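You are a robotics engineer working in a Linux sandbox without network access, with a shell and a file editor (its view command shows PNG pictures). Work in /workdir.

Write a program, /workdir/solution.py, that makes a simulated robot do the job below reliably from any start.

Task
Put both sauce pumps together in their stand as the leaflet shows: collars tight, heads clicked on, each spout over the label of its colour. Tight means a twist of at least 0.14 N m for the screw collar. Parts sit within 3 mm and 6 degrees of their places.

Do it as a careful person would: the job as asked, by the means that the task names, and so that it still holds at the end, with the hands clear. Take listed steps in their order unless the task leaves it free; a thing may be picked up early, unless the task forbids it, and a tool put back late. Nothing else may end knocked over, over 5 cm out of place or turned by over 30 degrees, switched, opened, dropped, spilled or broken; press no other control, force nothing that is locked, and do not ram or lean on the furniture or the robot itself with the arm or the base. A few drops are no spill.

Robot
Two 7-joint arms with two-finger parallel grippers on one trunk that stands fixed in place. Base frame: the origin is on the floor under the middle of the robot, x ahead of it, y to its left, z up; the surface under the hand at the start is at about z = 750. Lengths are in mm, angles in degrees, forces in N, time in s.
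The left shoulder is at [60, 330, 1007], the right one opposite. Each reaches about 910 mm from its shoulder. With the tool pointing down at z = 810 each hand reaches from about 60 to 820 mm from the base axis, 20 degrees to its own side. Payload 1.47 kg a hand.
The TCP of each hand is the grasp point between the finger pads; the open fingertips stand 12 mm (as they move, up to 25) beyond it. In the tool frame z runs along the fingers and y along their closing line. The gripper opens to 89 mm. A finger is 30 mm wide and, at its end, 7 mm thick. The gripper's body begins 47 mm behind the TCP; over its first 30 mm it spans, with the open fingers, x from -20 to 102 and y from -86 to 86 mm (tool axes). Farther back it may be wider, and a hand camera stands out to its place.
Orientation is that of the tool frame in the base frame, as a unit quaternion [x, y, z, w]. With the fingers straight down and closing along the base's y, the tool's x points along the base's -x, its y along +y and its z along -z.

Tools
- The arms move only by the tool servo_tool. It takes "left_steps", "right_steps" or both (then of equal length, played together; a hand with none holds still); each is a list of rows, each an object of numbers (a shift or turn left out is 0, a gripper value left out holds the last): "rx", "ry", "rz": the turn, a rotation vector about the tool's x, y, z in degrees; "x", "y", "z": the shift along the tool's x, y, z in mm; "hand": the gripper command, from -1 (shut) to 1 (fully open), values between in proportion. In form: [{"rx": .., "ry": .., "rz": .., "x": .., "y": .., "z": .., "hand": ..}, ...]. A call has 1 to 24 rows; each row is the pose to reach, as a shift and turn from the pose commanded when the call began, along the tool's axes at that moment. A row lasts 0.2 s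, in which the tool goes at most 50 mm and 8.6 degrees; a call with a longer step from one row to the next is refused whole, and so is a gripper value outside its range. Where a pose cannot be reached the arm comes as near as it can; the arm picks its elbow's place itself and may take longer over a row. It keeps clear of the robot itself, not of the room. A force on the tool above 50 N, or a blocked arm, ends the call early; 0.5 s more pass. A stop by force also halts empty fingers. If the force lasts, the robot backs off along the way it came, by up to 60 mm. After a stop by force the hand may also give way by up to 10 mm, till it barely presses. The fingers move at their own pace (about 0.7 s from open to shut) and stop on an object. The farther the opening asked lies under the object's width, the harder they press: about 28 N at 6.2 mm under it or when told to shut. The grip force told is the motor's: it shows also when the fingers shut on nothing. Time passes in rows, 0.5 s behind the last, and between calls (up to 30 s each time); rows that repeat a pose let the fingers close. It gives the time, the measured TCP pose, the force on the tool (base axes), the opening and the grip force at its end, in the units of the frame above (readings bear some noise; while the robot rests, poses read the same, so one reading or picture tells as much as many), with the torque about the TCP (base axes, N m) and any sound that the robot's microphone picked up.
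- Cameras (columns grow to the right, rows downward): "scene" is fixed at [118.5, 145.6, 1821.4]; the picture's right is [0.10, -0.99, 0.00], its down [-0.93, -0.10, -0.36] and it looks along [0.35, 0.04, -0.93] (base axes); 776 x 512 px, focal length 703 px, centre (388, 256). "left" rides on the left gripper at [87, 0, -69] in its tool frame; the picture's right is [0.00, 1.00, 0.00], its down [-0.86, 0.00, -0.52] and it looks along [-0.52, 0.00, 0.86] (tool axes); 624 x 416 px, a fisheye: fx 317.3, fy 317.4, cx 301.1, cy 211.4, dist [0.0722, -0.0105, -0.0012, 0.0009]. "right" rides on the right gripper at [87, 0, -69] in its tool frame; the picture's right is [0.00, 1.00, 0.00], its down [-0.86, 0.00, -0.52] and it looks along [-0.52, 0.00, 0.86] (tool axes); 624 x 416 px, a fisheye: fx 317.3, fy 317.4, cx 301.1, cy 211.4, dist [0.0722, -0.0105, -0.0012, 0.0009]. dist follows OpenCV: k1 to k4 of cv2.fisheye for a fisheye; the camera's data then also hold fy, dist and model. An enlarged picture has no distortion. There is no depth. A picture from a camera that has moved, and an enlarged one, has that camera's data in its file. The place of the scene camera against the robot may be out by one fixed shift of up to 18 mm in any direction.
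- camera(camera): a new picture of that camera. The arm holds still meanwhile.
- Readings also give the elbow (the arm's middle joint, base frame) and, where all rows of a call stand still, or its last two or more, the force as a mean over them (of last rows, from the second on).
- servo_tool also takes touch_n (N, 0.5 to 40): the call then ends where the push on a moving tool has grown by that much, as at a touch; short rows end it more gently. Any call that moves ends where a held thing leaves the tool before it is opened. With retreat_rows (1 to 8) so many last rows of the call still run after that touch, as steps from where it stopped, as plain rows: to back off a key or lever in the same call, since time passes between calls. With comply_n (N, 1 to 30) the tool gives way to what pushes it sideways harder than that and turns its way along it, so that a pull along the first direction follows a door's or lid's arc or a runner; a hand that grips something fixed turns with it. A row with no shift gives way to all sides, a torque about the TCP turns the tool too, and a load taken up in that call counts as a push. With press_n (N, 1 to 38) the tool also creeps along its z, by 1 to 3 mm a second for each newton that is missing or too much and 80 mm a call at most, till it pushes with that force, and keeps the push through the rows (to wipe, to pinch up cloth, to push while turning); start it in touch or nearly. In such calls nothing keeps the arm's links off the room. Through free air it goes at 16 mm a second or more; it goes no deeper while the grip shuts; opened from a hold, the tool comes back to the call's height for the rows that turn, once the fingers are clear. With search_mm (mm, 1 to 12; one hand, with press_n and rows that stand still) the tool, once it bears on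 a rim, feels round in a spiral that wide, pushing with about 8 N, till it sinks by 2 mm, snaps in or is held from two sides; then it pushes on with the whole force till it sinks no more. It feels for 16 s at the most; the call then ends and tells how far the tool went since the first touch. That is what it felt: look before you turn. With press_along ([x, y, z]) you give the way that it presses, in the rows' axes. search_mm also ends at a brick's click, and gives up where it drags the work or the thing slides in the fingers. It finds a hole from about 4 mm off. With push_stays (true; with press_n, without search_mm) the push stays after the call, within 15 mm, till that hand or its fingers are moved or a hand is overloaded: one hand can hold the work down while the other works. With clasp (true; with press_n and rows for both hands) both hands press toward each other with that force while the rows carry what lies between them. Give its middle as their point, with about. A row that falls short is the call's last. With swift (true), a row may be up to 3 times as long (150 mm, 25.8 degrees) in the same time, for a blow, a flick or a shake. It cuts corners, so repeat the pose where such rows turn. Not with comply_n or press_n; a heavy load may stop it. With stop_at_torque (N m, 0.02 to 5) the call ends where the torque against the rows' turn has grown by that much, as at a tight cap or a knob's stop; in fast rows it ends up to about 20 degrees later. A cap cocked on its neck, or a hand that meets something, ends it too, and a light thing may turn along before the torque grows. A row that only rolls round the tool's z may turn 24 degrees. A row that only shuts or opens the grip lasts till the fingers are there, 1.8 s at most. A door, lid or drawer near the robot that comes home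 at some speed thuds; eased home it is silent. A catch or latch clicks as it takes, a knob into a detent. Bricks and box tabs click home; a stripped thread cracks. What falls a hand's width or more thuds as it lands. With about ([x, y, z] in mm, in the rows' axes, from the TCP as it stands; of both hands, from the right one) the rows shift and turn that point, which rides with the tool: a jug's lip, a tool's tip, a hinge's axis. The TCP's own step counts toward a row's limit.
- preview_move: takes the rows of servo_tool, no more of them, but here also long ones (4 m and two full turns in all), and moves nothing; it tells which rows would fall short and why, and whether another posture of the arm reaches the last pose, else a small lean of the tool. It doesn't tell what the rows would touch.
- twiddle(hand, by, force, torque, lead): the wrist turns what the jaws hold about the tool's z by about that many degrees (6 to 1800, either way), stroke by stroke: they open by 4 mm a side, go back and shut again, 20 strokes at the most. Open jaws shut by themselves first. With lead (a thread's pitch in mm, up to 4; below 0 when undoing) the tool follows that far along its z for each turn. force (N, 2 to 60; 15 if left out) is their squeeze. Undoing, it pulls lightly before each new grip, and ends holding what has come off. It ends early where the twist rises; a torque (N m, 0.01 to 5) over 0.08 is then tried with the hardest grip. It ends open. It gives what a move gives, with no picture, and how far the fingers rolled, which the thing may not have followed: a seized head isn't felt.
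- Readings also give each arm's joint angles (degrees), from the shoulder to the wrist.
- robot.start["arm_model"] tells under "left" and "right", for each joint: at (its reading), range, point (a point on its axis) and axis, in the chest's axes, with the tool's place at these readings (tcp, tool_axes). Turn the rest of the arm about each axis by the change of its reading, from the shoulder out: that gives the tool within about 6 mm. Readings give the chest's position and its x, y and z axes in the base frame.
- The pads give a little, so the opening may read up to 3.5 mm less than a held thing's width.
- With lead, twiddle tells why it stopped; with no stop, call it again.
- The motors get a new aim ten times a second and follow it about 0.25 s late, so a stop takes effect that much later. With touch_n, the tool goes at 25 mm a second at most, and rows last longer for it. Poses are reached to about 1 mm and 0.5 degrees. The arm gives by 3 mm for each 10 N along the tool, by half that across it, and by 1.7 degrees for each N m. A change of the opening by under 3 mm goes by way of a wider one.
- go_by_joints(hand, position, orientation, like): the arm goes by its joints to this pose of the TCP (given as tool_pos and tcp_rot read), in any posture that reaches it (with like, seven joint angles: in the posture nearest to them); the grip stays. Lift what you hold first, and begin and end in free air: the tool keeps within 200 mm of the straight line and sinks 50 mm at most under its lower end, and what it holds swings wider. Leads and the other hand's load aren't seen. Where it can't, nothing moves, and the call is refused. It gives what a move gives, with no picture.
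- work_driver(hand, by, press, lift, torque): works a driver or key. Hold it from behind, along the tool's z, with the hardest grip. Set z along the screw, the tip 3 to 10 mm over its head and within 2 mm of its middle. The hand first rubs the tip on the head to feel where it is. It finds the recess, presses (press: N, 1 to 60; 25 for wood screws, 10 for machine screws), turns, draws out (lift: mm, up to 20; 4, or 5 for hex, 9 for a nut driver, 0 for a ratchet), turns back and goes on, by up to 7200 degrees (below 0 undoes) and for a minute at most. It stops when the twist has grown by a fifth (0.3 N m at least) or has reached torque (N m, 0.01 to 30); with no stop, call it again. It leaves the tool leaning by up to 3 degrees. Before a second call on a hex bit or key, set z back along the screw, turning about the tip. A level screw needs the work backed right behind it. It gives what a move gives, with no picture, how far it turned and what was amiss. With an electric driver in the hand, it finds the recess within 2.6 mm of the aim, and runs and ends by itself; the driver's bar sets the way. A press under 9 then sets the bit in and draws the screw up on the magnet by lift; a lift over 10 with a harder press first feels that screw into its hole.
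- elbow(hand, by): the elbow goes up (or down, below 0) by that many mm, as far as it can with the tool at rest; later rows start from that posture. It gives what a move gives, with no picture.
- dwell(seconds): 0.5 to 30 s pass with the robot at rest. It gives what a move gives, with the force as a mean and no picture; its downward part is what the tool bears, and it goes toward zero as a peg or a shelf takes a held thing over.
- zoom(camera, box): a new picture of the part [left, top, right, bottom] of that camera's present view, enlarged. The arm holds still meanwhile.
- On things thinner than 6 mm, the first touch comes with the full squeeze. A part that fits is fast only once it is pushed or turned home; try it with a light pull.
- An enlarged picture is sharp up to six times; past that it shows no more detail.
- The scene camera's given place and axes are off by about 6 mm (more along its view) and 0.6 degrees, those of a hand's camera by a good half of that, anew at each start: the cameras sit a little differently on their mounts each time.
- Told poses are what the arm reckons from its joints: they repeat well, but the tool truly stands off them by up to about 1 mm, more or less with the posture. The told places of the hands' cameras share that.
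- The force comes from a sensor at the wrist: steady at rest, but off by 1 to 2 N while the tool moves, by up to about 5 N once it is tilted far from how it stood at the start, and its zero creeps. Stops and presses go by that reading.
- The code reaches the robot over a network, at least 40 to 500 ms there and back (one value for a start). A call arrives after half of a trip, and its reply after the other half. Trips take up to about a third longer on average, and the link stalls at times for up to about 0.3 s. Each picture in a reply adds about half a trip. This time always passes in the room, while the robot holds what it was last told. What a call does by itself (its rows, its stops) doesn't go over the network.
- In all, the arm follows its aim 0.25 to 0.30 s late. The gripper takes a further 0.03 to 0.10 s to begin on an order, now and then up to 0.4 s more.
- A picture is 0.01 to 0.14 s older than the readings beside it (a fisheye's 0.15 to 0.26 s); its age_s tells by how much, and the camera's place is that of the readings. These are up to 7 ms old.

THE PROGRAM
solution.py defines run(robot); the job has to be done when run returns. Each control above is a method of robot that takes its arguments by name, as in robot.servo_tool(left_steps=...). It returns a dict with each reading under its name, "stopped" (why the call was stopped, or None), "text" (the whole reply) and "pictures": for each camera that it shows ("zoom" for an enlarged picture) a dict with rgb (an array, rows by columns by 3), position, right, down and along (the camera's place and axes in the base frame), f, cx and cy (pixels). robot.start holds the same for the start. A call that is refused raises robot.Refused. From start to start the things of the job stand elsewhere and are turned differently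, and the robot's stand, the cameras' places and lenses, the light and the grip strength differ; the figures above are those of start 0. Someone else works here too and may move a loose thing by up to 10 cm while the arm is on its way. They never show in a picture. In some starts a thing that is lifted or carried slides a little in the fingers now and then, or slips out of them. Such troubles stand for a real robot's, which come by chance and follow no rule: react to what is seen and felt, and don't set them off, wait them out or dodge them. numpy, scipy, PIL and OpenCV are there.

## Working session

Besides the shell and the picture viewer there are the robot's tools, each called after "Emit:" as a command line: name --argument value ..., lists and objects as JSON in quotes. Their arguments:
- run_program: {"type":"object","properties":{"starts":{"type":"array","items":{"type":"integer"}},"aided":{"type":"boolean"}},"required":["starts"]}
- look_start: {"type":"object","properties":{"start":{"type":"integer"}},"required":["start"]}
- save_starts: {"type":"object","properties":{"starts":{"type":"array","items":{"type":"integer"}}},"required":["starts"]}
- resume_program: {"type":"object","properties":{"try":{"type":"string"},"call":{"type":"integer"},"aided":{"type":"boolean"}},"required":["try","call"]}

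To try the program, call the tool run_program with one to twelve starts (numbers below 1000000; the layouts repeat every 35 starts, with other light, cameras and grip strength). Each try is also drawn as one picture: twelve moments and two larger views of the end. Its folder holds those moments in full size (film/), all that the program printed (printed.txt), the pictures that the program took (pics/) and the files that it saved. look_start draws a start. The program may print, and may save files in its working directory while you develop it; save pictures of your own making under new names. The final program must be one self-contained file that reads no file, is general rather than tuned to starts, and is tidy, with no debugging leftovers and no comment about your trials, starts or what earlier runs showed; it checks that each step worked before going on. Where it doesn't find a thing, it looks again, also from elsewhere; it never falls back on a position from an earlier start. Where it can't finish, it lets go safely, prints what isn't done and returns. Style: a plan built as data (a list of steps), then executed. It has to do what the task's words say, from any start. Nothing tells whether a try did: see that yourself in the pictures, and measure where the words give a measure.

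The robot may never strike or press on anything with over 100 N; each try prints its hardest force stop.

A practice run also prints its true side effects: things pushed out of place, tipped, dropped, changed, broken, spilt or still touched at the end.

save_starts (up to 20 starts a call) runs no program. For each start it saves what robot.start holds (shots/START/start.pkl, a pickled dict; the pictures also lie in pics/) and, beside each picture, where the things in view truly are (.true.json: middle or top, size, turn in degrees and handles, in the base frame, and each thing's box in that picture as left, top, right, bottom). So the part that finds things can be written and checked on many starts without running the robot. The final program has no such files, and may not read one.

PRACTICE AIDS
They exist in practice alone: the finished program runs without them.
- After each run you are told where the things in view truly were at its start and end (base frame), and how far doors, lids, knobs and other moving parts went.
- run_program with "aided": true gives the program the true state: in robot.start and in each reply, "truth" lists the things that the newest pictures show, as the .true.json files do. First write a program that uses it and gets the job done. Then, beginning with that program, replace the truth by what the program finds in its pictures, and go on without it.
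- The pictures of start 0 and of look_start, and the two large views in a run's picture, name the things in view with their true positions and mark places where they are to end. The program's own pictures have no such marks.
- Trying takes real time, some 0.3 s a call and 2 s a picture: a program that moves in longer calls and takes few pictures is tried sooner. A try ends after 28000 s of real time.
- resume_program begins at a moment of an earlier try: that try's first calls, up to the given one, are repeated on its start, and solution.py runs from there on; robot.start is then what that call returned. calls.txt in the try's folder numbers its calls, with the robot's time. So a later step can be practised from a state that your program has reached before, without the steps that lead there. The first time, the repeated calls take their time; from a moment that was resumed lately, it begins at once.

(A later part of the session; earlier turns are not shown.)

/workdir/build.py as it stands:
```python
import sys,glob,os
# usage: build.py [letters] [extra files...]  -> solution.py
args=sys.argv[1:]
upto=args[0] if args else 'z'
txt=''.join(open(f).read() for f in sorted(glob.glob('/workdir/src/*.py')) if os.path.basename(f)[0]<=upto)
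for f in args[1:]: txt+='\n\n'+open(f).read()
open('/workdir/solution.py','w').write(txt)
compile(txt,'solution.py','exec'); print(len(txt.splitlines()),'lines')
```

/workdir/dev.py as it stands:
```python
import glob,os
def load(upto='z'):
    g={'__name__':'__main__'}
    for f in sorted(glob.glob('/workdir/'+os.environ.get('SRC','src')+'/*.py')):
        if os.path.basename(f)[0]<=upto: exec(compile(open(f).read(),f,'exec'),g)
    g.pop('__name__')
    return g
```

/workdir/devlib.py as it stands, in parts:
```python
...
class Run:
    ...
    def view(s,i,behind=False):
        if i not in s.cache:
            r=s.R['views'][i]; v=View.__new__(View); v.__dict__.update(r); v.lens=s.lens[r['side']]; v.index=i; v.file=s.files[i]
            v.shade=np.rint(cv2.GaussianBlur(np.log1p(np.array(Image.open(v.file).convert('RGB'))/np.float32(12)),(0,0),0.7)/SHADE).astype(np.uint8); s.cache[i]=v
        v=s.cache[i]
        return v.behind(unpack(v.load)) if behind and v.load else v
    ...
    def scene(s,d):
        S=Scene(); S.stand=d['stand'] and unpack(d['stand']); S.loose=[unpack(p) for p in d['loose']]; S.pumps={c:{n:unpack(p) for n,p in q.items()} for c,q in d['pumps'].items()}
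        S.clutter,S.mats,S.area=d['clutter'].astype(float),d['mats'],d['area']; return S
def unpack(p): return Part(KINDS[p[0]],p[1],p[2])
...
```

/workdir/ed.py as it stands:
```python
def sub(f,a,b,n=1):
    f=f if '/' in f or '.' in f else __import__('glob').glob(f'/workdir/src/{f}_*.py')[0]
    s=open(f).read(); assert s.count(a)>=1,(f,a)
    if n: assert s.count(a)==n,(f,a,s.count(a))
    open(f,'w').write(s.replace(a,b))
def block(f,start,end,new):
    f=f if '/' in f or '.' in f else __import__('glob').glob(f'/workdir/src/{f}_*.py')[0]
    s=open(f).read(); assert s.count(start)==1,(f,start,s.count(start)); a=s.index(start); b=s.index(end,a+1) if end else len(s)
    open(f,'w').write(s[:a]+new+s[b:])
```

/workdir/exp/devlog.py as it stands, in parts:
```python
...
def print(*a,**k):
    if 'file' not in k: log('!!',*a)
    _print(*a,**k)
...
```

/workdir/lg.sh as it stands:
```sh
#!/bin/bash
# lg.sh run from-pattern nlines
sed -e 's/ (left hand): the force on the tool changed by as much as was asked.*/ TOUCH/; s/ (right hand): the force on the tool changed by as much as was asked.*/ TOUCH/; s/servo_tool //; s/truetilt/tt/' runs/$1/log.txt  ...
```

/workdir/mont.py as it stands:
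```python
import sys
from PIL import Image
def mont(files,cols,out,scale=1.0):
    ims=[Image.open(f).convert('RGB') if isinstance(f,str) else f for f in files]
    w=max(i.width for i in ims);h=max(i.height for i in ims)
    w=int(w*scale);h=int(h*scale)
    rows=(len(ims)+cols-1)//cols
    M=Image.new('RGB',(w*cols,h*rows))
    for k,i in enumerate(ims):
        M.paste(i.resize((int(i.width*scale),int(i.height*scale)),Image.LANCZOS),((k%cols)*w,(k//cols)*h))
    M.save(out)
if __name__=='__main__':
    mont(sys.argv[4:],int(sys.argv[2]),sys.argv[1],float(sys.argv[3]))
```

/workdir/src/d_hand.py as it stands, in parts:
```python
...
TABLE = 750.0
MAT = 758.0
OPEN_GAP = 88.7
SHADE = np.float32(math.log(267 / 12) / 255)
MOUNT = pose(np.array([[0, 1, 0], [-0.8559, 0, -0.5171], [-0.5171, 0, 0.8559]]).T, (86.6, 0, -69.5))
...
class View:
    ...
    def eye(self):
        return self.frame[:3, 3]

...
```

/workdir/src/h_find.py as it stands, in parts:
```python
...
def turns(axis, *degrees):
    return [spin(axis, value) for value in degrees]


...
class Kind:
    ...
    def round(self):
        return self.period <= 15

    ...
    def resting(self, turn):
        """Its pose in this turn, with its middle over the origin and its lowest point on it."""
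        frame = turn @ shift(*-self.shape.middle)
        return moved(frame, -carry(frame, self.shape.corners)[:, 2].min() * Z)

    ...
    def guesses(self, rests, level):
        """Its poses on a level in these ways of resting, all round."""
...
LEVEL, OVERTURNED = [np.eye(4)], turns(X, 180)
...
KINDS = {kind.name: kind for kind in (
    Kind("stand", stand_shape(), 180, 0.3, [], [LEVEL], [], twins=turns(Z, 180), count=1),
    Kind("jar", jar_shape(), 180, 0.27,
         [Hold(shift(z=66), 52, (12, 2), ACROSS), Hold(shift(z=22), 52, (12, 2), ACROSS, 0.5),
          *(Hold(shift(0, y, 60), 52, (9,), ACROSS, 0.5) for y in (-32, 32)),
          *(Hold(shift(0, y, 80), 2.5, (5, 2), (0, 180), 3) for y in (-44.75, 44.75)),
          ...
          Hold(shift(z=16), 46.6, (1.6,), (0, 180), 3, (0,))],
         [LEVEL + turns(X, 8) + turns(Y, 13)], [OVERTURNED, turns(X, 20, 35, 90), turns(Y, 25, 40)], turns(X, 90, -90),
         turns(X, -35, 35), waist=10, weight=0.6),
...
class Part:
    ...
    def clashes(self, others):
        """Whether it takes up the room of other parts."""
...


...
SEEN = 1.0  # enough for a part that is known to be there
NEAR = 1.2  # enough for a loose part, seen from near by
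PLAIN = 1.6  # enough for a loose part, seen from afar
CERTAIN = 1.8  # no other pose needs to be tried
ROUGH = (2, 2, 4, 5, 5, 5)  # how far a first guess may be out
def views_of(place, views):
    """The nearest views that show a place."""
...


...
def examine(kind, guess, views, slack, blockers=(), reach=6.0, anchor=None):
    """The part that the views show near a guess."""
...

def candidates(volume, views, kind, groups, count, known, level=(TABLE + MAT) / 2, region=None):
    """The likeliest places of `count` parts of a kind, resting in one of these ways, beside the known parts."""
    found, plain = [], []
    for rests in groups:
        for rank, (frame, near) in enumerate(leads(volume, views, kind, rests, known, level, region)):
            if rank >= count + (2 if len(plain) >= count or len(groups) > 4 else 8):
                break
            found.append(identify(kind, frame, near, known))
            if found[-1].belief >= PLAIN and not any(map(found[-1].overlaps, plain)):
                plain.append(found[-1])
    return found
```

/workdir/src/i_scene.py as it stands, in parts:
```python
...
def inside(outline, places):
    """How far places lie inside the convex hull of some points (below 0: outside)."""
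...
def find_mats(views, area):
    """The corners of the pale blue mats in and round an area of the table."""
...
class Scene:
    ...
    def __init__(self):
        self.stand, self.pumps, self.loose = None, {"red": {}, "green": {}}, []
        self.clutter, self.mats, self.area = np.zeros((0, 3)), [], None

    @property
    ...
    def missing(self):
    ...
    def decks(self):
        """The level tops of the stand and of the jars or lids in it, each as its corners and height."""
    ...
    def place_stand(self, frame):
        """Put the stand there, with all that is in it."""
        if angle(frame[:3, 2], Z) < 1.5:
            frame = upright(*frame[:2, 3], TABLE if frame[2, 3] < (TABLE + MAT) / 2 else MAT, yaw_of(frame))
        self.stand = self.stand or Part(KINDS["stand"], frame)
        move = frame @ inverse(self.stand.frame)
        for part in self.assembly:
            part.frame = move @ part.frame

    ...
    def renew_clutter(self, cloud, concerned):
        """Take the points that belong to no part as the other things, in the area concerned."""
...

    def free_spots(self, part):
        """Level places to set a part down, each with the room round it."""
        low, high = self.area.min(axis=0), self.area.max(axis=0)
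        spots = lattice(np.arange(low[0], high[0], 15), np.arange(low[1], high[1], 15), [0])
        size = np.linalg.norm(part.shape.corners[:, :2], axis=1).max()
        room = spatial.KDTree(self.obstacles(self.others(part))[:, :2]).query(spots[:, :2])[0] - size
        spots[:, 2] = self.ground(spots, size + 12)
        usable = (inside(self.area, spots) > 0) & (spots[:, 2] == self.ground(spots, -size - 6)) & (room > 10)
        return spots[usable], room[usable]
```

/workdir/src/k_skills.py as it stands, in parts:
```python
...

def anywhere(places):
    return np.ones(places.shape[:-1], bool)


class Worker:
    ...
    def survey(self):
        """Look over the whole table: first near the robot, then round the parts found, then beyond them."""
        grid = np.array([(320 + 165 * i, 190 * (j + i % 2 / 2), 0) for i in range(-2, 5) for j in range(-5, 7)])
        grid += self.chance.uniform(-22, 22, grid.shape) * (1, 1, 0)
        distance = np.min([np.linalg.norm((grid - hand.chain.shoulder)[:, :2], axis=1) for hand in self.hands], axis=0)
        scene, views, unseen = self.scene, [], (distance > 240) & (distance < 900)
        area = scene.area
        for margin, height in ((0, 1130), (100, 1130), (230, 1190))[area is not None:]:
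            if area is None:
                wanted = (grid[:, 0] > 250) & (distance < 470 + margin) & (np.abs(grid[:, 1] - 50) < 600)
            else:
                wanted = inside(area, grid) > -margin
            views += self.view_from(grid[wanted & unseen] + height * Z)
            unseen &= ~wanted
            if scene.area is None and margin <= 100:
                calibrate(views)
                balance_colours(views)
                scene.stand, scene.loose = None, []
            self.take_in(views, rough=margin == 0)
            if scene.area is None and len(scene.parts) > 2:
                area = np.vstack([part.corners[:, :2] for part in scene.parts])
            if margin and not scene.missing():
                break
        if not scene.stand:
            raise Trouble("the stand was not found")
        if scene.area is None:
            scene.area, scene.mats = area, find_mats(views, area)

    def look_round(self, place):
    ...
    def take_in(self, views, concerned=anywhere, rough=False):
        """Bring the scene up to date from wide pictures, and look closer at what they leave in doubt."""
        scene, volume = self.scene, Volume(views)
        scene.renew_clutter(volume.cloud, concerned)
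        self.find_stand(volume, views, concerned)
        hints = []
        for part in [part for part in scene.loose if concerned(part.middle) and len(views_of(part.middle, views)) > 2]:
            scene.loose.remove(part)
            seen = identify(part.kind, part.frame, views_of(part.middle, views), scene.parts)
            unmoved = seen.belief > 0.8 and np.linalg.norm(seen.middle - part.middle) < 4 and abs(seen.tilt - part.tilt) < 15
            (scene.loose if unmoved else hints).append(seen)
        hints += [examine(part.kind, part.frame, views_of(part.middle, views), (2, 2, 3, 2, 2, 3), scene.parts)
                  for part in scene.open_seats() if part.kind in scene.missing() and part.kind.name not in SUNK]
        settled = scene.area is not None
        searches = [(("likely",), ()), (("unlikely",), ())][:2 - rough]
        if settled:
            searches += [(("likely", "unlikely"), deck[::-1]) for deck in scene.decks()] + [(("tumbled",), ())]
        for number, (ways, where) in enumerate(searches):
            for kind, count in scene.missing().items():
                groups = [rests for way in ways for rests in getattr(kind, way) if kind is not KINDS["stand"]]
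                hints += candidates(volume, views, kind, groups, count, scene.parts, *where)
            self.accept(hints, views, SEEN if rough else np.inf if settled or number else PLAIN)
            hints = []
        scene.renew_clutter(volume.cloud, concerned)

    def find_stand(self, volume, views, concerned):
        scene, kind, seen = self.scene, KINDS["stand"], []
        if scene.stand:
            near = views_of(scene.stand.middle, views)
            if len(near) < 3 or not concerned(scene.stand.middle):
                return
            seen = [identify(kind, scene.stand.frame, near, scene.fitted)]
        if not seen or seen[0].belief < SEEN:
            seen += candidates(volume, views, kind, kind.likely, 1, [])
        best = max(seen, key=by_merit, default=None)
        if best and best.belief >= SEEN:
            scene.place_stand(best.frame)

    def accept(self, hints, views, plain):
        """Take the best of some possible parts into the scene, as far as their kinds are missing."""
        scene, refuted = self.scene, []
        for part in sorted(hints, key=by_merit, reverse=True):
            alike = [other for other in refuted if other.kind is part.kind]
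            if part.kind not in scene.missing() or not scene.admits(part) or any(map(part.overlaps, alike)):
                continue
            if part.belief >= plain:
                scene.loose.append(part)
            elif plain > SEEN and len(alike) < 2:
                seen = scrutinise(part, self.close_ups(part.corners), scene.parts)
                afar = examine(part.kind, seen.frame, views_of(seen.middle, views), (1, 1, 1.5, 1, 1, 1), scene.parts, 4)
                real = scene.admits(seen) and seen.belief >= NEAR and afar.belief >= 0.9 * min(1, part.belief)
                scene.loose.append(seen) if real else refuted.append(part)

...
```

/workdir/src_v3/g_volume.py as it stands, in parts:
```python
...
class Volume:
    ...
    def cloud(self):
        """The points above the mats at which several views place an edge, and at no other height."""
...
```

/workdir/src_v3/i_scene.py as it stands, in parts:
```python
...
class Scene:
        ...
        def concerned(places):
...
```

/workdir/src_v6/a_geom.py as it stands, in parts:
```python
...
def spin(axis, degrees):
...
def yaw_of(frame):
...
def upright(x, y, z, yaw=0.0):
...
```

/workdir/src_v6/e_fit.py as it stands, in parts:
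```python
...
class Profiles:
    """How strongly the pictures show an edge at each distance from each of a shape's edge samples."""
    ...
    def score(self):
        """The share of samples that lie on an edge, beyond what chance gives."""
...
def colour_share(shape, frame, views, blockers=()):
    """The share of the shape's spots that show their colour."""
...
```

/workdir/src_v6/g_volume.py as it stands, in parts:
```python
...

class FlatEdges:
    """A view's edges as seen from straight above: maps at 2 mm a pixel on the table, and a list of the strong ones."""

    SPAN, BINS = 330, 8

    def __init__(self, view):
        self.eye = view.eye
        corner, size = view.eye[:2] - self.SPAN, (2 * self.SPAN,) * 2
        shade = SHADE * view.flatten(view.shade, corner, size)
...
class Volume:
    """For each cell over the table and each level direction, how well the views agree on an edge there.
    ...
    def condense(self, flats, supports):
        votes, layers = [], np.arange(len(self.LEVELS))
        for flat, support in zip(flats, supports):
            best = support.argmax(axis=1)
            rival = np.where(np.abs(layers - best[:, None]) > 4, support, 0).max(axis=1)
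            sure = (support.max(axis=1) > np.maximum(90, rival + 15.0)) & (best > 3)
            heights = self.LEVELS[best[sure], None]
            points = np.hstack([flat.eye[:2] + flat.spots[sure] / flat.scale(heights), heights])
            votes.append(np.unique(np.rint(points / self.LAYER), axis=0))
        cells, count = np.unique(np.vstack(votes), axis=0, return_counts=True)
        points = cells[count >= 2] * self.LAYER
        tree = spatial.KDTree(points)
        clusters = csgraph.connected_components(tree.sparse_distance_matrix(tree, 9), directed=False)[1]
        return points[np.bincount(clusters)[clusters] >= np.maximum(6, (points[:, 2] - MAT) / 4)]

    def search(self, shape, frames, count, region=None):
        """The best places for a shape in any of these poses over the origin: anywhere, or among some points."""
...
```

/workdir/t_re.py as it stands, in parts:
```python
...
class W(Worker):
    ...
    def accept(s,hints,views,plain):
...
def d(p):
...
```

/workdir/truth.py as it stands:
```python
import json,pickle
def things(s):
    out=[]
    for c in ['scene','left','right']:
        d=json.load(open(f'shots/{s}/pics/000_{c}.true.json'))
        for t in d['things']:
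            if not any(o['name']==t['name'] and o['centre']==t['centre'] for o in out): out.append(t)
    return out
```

View /workdir/v/a.png

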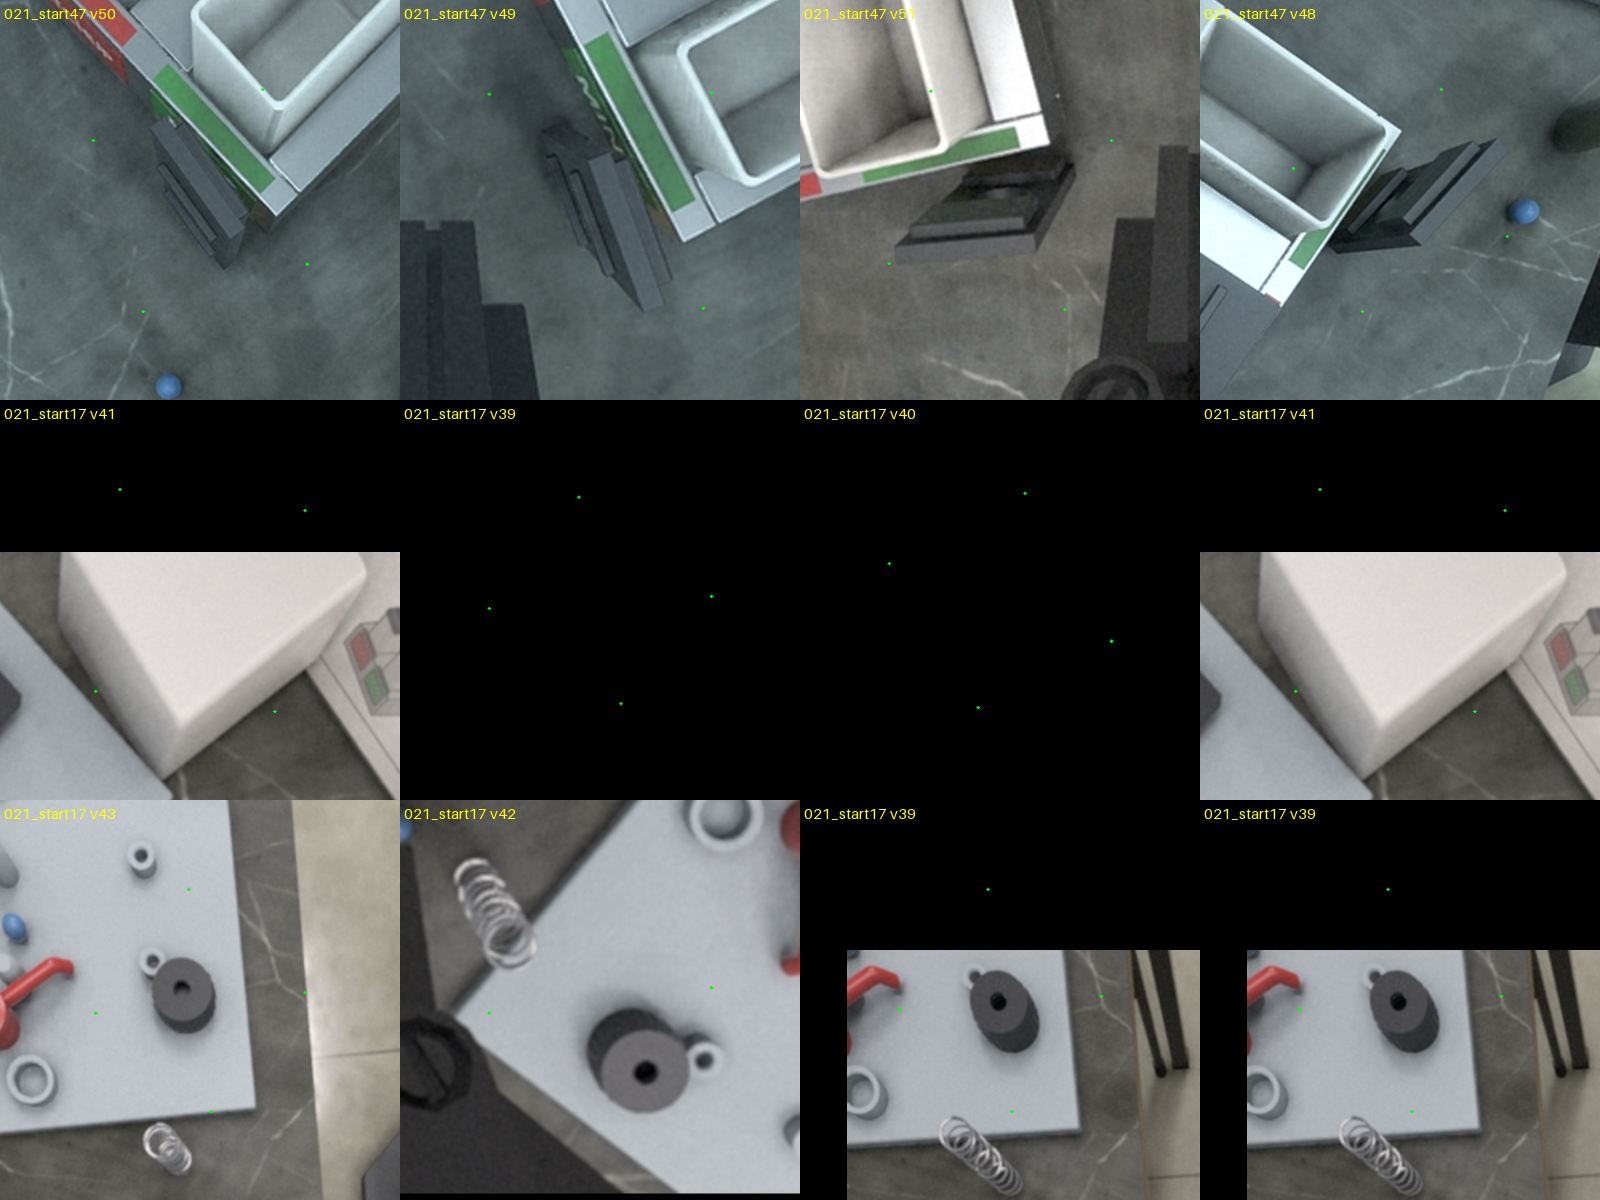

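```bash
cd /workdir; export OMP_NUM_THREADS=1 OPENBLAS_NUM_THREADS=1; cat > /tmp/s.py <<'E'
from devlib import *
R=Run('021_start47'); 
for sn in (3,4,5):
    sc=R.R['scenes'][sn]; V=[R.view(i) for i in sc['views']]; S=R.scene(sc); S.loose=[p for p in S.loose if p.kind.name!='lid']
    k=KINDS['lid']; c=np.array((545,109,797.)); near=views_of(c,V)
    best=max((examine(k,upright(545,109,750,yaw)@k.resting(spin(X,90)),near,ROUGH,S.parts) for yaw in range(0,360,10)),key=lambda p:p.belief)
    print(best.belief,best.middle,best.tilt,yaw_of(best.frame),colour_share(k.shape,best.frame,near,S.parts),Profiles(k.shape,best.frame,near,S.parts,4.0).score(),best.clashes(S.parts))
    vol=Volume(V)
    for rests in (turns(X,90),k.unlikely[1]):
        fr=vol.search(k.shape,k.guesses(rests,754),200)
        print([(i,round(np.linalg.norm(Part(k,f).middle-c))) for i,f in enumerate(fr) if np.linalg.norm(Part(k,f).middle-c)<25])
    print(vol.cloud[np.linalg.norm(vol.cloud[:,:2]-c[:2],axis=1)<30].shape)
E
PYTHONPATH=.:$PYTHONPATH python3 /tmp/s.py
```

```text
1.9209634332908243 [543.98 109.51 796.84] 89.96582344156826 -113.71643714928548 1.0 0.4226119553239813 False
[(4, 5), (138, 20)]
[(77, 5), (90, 22), (188, 20)]
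(165, 3)
2.0050963765746763 [543.75 109.47 797.  ] 90.13483270805334 -113.85594876290922 1.0 0.44112120284642875 False
[(1, 5)]
[(7, 5)]
(205, 3)
1.9772324330321571 [543.77 109.35 797.22] 90.07384306330171 -113.97920099157125 1.0 0.43499113526707456 False
[(0, 4)]
[(0, 4)]
(181, 3)
```

```bash
cd /workdir; export OMP_NUM_THREADS=1 OPENBLAS_NUM_THREADS=1; ls exp; python3 - <<'E'
from ed import *
sub('h','''[OVERTURNED, turns(X, 20, 35, 90), turns(Y, 25, 40)]''','''[OVERTURNED, turns(X, 20, 35), turns(Y, 25, 40), turns(X, 90)]''')
sub('g','''        tree = spatial.KDTree(points)
        clusters = csgraph.connected_components(tree.sparse_distance_matrix(tree, 9), directed=False)[1]
        return points''','''        clusters = cluster(points, 9)
        return points''')
sub('g','''class FlatEdges:''','''def cluster(points, distance):
    """The number of each point's cluster."""
    tree = spatial.KDTree(points)
    return csgraph.connected_components(tree.sparse_distance_matrix(tree, distance), directed=False)[1]


class FlatEdges:''')
sub('i','''        self.clutter, self.mats, self.area = np.zeros((0, 3)), [], None
''','''        self.clutter, self.first_clutter, self.mats, self.area = np.zeros((0, 3)), None, [], None
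''')
sub('i','''    def free_spots(self, part):''','''    def new_heaps(self, concerned):
        """The room round the largest of the other things that were not there at first."""
        points = self.clutter[concerned(self.clutter) & (inside(self.area, self.clutter) > -120)]
        points = points[spatial.KDTree(self.first_clutter).query(points)[0] > 14]
        if not len(points):
            return []
        clusters = cluster(points, 14)
        heaps = [points[clusters == k] for k in np.argsort(-np.bincount(clusters))[:3]]
        return [np.vstack([heap - 22, heap + 22]) for heap in heaps if len(heap) > 12]

    def free_spots(self, part):''')
sub('k','''            scene.area, scene.mats = area, find_mats(views, area)
''','''            scene.area, scene.mats, scene.first_clutter = area, find_mats(views, area), scene.clutter
''')
block('k','''        settled = scene.area is not None
''','''    def find_stand''','''        settled = scene.area is not None
        searches = [(WAYS[:1], ()), (WAYS[1:2], ())][:2 - rough]
        if settled:
            searches += [(WAYS, (GROUND, heap)) for heap in scene.new_heaps(concerned)]
            searches += [(WAYS[:2], (level, outline)) for outline, level in scene.decks()] + [(WAYS[2:], ())]
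        for number, (ways, where) in enumerate(searches, 1):
            for kind, count in scene.missing().items():
                groups = [rests for way in ways for rests in getattr(kind, way) if kind is not KINDS["stand"]]
                hints += candidates(volume, views, kind, groups, count, scene.parts, *where)
            urgent = PROMISING if settled and number < len(searches) else 0
            self.accept([part for part in hints if part.belief >= urgent], views,
                        SEEN if rough else np.inf if settled or number > 1 else PLAIN)
            hints = [part for part in hints if part.belief < urgent]
        scene.renew_clutter(volume.cloud, concerned)

''')
sub('k','''def anywhere(places):''','''WAYS = ("likely", "unlikely", "tumbled")  # the ways of resting, in the order of the search


def anywhere(places):''')
sub('k','''            elif plain > SEEN and len(alike) < 2:''','''            elif plain > SEEN and len(alike) < 2 + (scene.area is not None):''')
sub('h','''PLAIN = 1.6 ''','''PROMISING = 1.35  # enough for a closer look before the search goes on
PLAIN = 1.6 ''')
sub('h','''known, level=(TABLE + MAT) / 2, region=None):''','''known, level=GROUND, region=None):''')
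sub('i','''frame[2, 3] < (TABLE + MAT) / 2 else''','''frame[2, 3] < GROUND else''')
sub('d','''MAT = 758.0
''','''MAT = 758.0
GROUND = (TABLE + MAT) / 2
''')
sub('devlib.py','''d['mats'],d['area']; return S''','''d['mats'],d['area']; S.first_clutter=s.R['states'][1]['scene']['clutter'].astype(float); return S''')
E
(python3 t_re.py 021_start47:3:lid 021_start22:5:lid  > /tmp/o1 2>&1 & python3 t_re.py  021_start17:6:jar 021_start17:4:jar 021_start17:7:jar > /tmp/o2 2>&1; wait); cat /tmp/o1 /tmp/o2
```

```text
asm1.py
collect.py
collect2.py
common.py
devlog.py
drops.py
head1.py
show.py
thread1.py
thread2.py
021_start47:3:lid {((657.0, 192.0, 849.0), 0), ((545.0, 109.0, 797.0), 90)}
     hint lid:1.93 t90 at [544. 110. 797.] err 1 (true t90) admits True
     hint lid:0.87 t9 at [830. -21. 773.] err 285 (true t0) admits True
     hint lid:0.69 t21 at [841. -43. 774.] err 308 (true t0) admits True
     hint lid:0.60 t32 at [820. -23. 775.] err 280 (true t0) admits True
     hint lid:0.59 t95 at [802. -10. 801.] err 253 (true t0) admits True
  8s ['lid:1.80 t90 at [544. 109. 797.] err 1 (true t90)']
021_start22:5:lid {((579.0, 29.0, 849.0), 0), ((582.0, 76.0, 821.0), 52)}
     hint lid:1.58 t50 at [582.  76. 820.] err 1 (true t52) admits True
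     hint lid:0.82 t0 at [766. -74. 757.] err 233 (true t0) admits True
     hint lid:0.67 t3 at [766. -79. 760.] err 234 (true t0) admits True
     hint lid:0.64 t0 at [766. -61. 758.] err 227 (true t0) admits True
     hint lid:0.63 t0 at [378. 293. 761.] err 303 (true t52) admits True
  63s ['lid:1.40 t51 at [582.  76. 820.] err 1 (true t52)']
021_start17:6:jar {((597.0, 172.0, 802.0), 0), ((772.0, 386.0, 776.0), 90)}
     hint jar:1.30 t91 at [595. 101. 778.] err 75 (true t0) admits False
     hint jar:1.26 t92 at [578. 101. 777.] err 78 (true t0) admits False
     hint jar:1.19 t86 at [575.  98. 827.] err 81 (true t0) admits True
  108s []
021_start17:4:jar {((597.0, 172.0, 802.0), 0), ((757.0, 385.0, 781.0), 83)}
     hint jar:2.43 t83 at [757. 386. 781.] err 1 (true t83) admits True
     hint jar:0.99 t95 at [ 731. -396.  798.] err 584 (true t0) admits True
     hint jar:0.83 t90 at [498. 353. 782.] err 207 (true t0) admits True
     hint jar:0.70 t86 at [482. 484. 781.] err 293 (true t83) admits True
     hint jar:0.63 t10 at [499. 342. 797.] err 197 (true t0) admits True
  10s ['jar:2.55 t83 at [757. 386. 781.] err 1 (true t83)']
021_start17:7:jar {((597.0, 172.0, 802.0), 0), ((772.0, 386.0, 776.0), 90)}
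     hint jar:2.73 t90 at [772. 386. 776.] err 0 (true t90) admits True
     hint jar:0.96 t88 at [494. 355. 779.] err 211 (true t0) admits True
     hint jar:0.87 t90 at [ 613. -325.  801.] err 497 (true t0) admits True
     hint jar:0.79 t90 at [ 734. -396.  795.] err 584 (true t0) admits True
     hint jar:0.74 t90 at [856. 252. 781.] err 158 (true t90) admits True
  10s ['jar:2.93 t90 at [772. 386. 776.] err 0 (true t90)']
```

```bash
cd /workdir; export OMP_NUM_THREADS=1 OPENBLAS_NUM_THREADS=1; ./lg.sh 021_start17 "scene5" 22; cat > /tmp/s.py <<'E'
from devlib import *
R=Run('021_start17'); sc=R.R['scenes'][6]; V=[R.view(i) for i in sc['views']]
print([v.eye.round() for v in V])
E
PYTHONPATH=.:$PYTHONPATH python3 /tmp/s.py
```

```text
 658 #312 scene5 17 views: rh:2.5 lid:2.0 bal:2.4 gh:2.4 lid:2.3 col:2.1 col:1.9 bar:2.0 bar:1.9 plu:1.6 spr:1.4 bal:2.1 plu:1.9 spr:1.4 jar:2.5(t97) missing {}
 658 #312 pick jar [756.6 385.5 781.1] t97 cost 15.5 left tilt 52 yaw -3 tip [ 5.7 44.8 82.8] w2.5
 671 #318 fit20 v85 jar b=2.12 d=[ 0.2 0.2 -0.6] r=[0.4 0.1 0.1] tilt 96.4 err [-0.2 0.8 -0.5] tt 83
 678 #321 fit21 v86 jar b=2.29 d=[ 0.4 0. -0.2] r=[ 0.2 -0.2 0.1] tilt 96.7 err [ 0.2 0.8 -0.8] tt 83
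 685 #325 weigh [0. 0. 0.] 0.0 gap 0.0
 686 #326 gap 0.0 sq 22.6
 686 #326 set_down [449.8 171.7 750. ] tilt 0
 698 #332 fit22 v87 held jar b=0.27 d=[-0.9 -1.1 -0.9] r=[-0.3 0.6 -0.6] tilt 0.4 err [-147.8 -0.3 15.9] tt 0
 698 #332 fit23 v87 held jar b=0.45 d=[ 0.9 -0.2 -0.2] r=[-0.2 -0.7 0.7] tilt 10.8 err [-151.1 -6.6 2.4] tt 0
 703 #334 let_go foot [450.3 170.7 743.9]
 707 #338 fit24 v88 jar b=0.15 d=[-2.2 5.1 0.6] r=[6.2 0.7 0.4] tilt 6.2 err [-149. 3.8 -13.8] tt 0
 707 #338 !! While trying to fit the jar of the green pump: the jar is not where it was thought to be.
 710 #340 look_round [450.3 170.7 787.6]
 748 #362 fit25 v95 closer jar b=0.85>1.33 at [582.4 184.8 796.8] tilt 16 err [-14.6 12.8 -5.2] tt 0
 769 #368 fit26 v97 closer jar b=0.61>0.21 at [484. 356. 795.5] tilt 12 err [-113. 184. -6.5] tt 0
 783 #374 fit27 v99 closer jar b=0.91>0.85 at [593.7 62.6 773.1] tilt 90 err [ -3.3 -109.4 -28.9] tt 0
 815 #380 fit28 v101 closer jar b=0.71>0.00 at [582. 190. 776.] tilt 92 err [-15. 18. -26.] tt 0
 831 #386 fit29 v103 closer jar b=1.19>0.95 at [582. 97.2 830.5] tilt 97 err [-15. -74.8 28.5] tt 0
 860 #392 fit30 v105 closer jar b=1.13>1.34 at [596.6 151.3 822.9] tilt 89 err [ -0.4 -20.7 20.9] tt 0
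 860 #392 scene6 5 views: rh:2.5 lid:2.0 bal:2.4 gh:2.4 lid:2.3 col:2.1 col:1.9 bar:2.0 bar:1.9 plu:1.6 spr:1.4 bal:2.3 plu:1.8 spr:1.3 jar:1.3(t89) missing {}
 860 #392 !! While trying to fit the jar of the green pump: no jar is in sight that can be taken.
 950 #441 scene7 16 views: rh:2.5 lid:2.2 bal:2.2 gh:2.4 lid:2.3 col:2.0 col:1.9 bar:1.7 bar:1.8 plu:1.6 spr:1.4 bal:1.7 plu:1.9 spr:1.4 jar:1.3(t90) missing {}
 950 #441 !! While trying to fit the jar of the green pump: no jar is in sight that can be taken.
[array([ 345.,  127., 1088.]), array([ 378.,  259., 1088.]), array([ 511.,  269., 1087.]), array([ 561.,  143., 1087.]), array([ 458.,   55., 1088.])]
```

```bash
cd /workdir; export OMP_NUM_THREADS=1 OPENBLAS_NUM_THREADS=1; (timeout 500 python3 t_mc.py 0 14 head barrel > /tmp/o1 2>&1 & timeout 500 python3 t_take.py 021_start{13,15,19,22,45,47}:1 > /tmp/o2 2>&1; wait); cut -c1-250 /tmp/o1; grep -v closer /tmp/o2
```

```text
0 ok head1 start10 [ 685. -324.  766.] room 41 r [904, 625] | 4s 14.1 r w8.0 lean 8->50 tip [35. -4. 15.] to [515.  65. 756.] t25 | 0s 0.9 l w32.9 lean 7->7 tip [ 1. -0. 11.] to [760. 233. 894.] t0
1 ok head1 start46 [613.  74. 766.] room 5 r [609, 685] | 2s 20.8 l w8.0 lean 31->56 tip [24.  4. 17.] to [381. 162. 756.] t25 | 0s 0.3 l w32.9 lean 0->0 tip [ 0.  0. 11.] to [557. 268. 894.] t0
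2 ok barrel1 start10 [ 594. -168.  811.] room 5 r [730, 558] | 2s 23.4 r w26.8 lean 45->50 tip [-2.  1. 75.] to [596. 245. 763.] t87 | 1s 10.9 l w26.8 lean 57->30 tip [-1.  0. 10.] to [596. 403. 758.] t0 | 0s 1.1 l w26.8 lean 15->15 tip [-0.  0. 98.]
3 ok barrel0 start66 [635.  10. 766.] room 17 r [658, 668] | 2s 19.5 l w26.8 lean 44->45 tip [-5. -1. 51.] to [571. 185. 750.] t0 | 0s 1.0 l w26.8 lean 0->0 tip [-6. -2. 95.] to [722. 185. 766.] t0
4 ok head3 start59 [496. 179. 762.] room 34 r [461, 670] | 1s 26.6 l w27.8 lean 15->55 tip [-0. -1.  9.] to [639. 535. 781.] t110 | 1s 13.6 l w8.0 lean 8->50 tip [35. -4. 15.] to [671. 514. 764.] t25 | 0s 0.3 l w32.9 lean 0->0 tip [-0.  0. 11.] to [6
5 ok head2 start59 [574. 181. 766.] room 7 r [535, 725] | 1s 19.0 l w8.0 lean 17->52 tip [36.  2. 15.] to [659. 560. 764.] t25 | 0s 0.3 l w32.9 lean 0->0 tip [-0.  0. 11.] to [641. 355. 894.] t0
6 ok head1 start46 [424. -17. 774.] room 15 r [503, 480] | 3s 15.9 r w8.0 lean 8->50 tip [35. -4. 15.] to [388. 140. 756.] t25 | 0s 0.4 l w32.9 lean 0->0 tip [ 0. -0. 11.] to [557. 268. 894.] t0
7 ok head1 start20 [452. 362. 774.] room 7 r [394, 795] | 2s 14.2 l w8.0 lean 17->52 tip [36. -2. 15.] to [143. 787. 764.] t25 | 0s 0.0 l w32.9 lean 0->0 tip [ 0.  0. 11.] to [399. 501. 894.] t0
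8 ok barrel1 start59 [756. 194. 803.] room 30 r [709, 871] | 1s 26.3 l w26.8 lean 45->55 tip [ 2. -1. 33.] to [484. 683. 771.] t87 | 1s 12.1 l w26.8 lean 44->45 tip [ 5.  1. 51.] to [679. 521. 758.] t0 | 0s 0.0 l w26.8 lean 0->0 tip [-0. -0. 94.] to 
9 ok head3 start46 [504. -28. 770.] room 10 r [570, 537] | 3s 26.5 l w27.8 lean 30->40 tip [-0. -8.  5.] to [350. 167. 773.] t110 | 3s 12.8 l w8.0 lean 8->50 tip [35. -4. 15.] to [381. 162. 756.] t25 | 0s 0.3 l w32.9 lean 0->0 tip [ 0.  0. 11.] to [5
10 ok head3 start66 [630. 140. 762.] room 9 r [601, 739] | 2s 25.8 r w27.8 lean 30->40 tip [-0.  3. 11.] to [475.  95. 773.] t110 | 2s 12.5 l w8.0 lean 8->50 tip [35. -4. 15.] to [459. 118. 756.] t25 | 0s 0.4 l w32.9 lean 7->7 tip [-1. -0. 11.] to [7
11 ok barrel0 start37 [728.  29. 766.] room 23 r [733, 758] | 1s 18.1 l w26.8 lean 12->12 tip [ 4. -0. 61.] to [543. 353. 771.] t87 | 1s 9.9 l w26.8 lean 42->45 tip [-2. -0. 49.] to [543. 421. 758.] t0 | 0s 0.0 l w26.8 lean 0->0 tip [-0. -0. 94.] to 
12 ok barrel1 start53 [441. 108. 803.] room 5 r [441, 581] | 2s 23.0 l w26.8 lean 45->48 tip [ 1.  0. 30.] to [582.  96. 763.] t87 | 1s 10.4 l w26.8 lean 57->30 tip [-1.  0. 10.] to [609. 141. 750.] t0 | 0s 0.0 l w26.8 lean 0->0 tip [ 0.  0. 94.] to 
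13 ok head3 start10 [ 746. -349.  762.] room 79 r [965, 686] | 2s 25.2 r w27.8 lean 30->40 tip [0. 2. 8.] to [507.  66. 773.] t110 | 2s 13.0 l w8.0 lean 8->50 tip [35.  4. 15.] to [528. 111. 756.] t25 | 0s 0.8 l w32.9 lean 7->7 tip [ 1. -0. 11.] to [
021_start13:1 42s stand:1.0(t0) green:2.4(t1)? ball:2.3(t0) red h:2.5(t4) barre:2.2(t0) colla:2.1(t1) ball:2.1(t0) lid:2.0(t1) plung:1.9(t0) barre:1.9(t0) lid:1.9(t1) colla:1.8(t1) jar:1.7(t0) sprin:1.6(t1) jar:1.6(t12) {'spring': 1, 'plunger': 1}
021_start15:1 20s stand:1.0(t0) barre:2.6(t0) red h:2.6(t1) lid:2.4(t0) jar:2.2(t0) colla:2.2(t0) colla:2.2(t0) lid:2.4(t8) plung:2.1(t0) plung:2.1(t0) sprin:2.0(t0) jar:2.2(t8) barre:1.9(t0) sprin:1.9(t0) ball:1.7(t0) {'ball': 1, 'green head': 1}
021_start19:1 36s stand:1.0(t0) green:2.6(t0)? lid:2.6(t1) ball:2.4(t0) colla:2.2(t0) red h:2.6(t4) jar:2.1(t0) barre:2.1(t0) lid:2.1(t1) barre:2.0(t0) jar:2.0(t0) plung:1.9(t0) colla:2.1(t19) ball:1.8(t0) plung:1.7(t1) sprin:1.7(t1) {'spring': 1}
021_start22:1 61s stand:1.0(t0) green:2.3(t0)? ball:2.2(t0) ball:2.2(t0) red h:2.1(t0) lid:2.0(t1) jar:2.0(t0) colla:1.8(t1) barre:1.7(t0) jar:1.7(t0) colla:1.7(t1) lid:1.8(t14) {'barrel': 1, 'spring': 2, 'plunger': 2}
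021_start45:1 22s stand:1.0(t0) green:2.7(t0)? lid:2.6(t0) lid:2.5(t1) red h:2.5(t1) barre:2.2(t0) jar:2.4(t7) barre:2.1(t0) colla:2.0(t1) jar:2.3(t5) plung:1.9(t0) sprin:1.9(t0) colla:2.1(t16) ball:1.8(t0) ball:1.8(t0) sprin:1.6(t3) {'plunger': 1}
021_start47:1 19s stand:1.0(t0) jar:2.5(t0) red h:2.5(t1) green:2.5(t0)? lid:2.3(t2) ball:2.2(t0) ball:2.2(t0) barre:2.1(t0) lid:2.1(t0) jar:2.5(t9) sprin:2.1(t1) barre:2.0(t0) plung:1.9(t0) colla:1.8(t1) plung:1.7(t0) colla:2.0(t16) sprin:1.7(t1) {}
```

```bash
cd /workdir; cp -r src src_v7; python3 build.py l exp/devlog.py; python3 -m py_compile solution.py && echo ok
```

```text
2468 lines
ok
```

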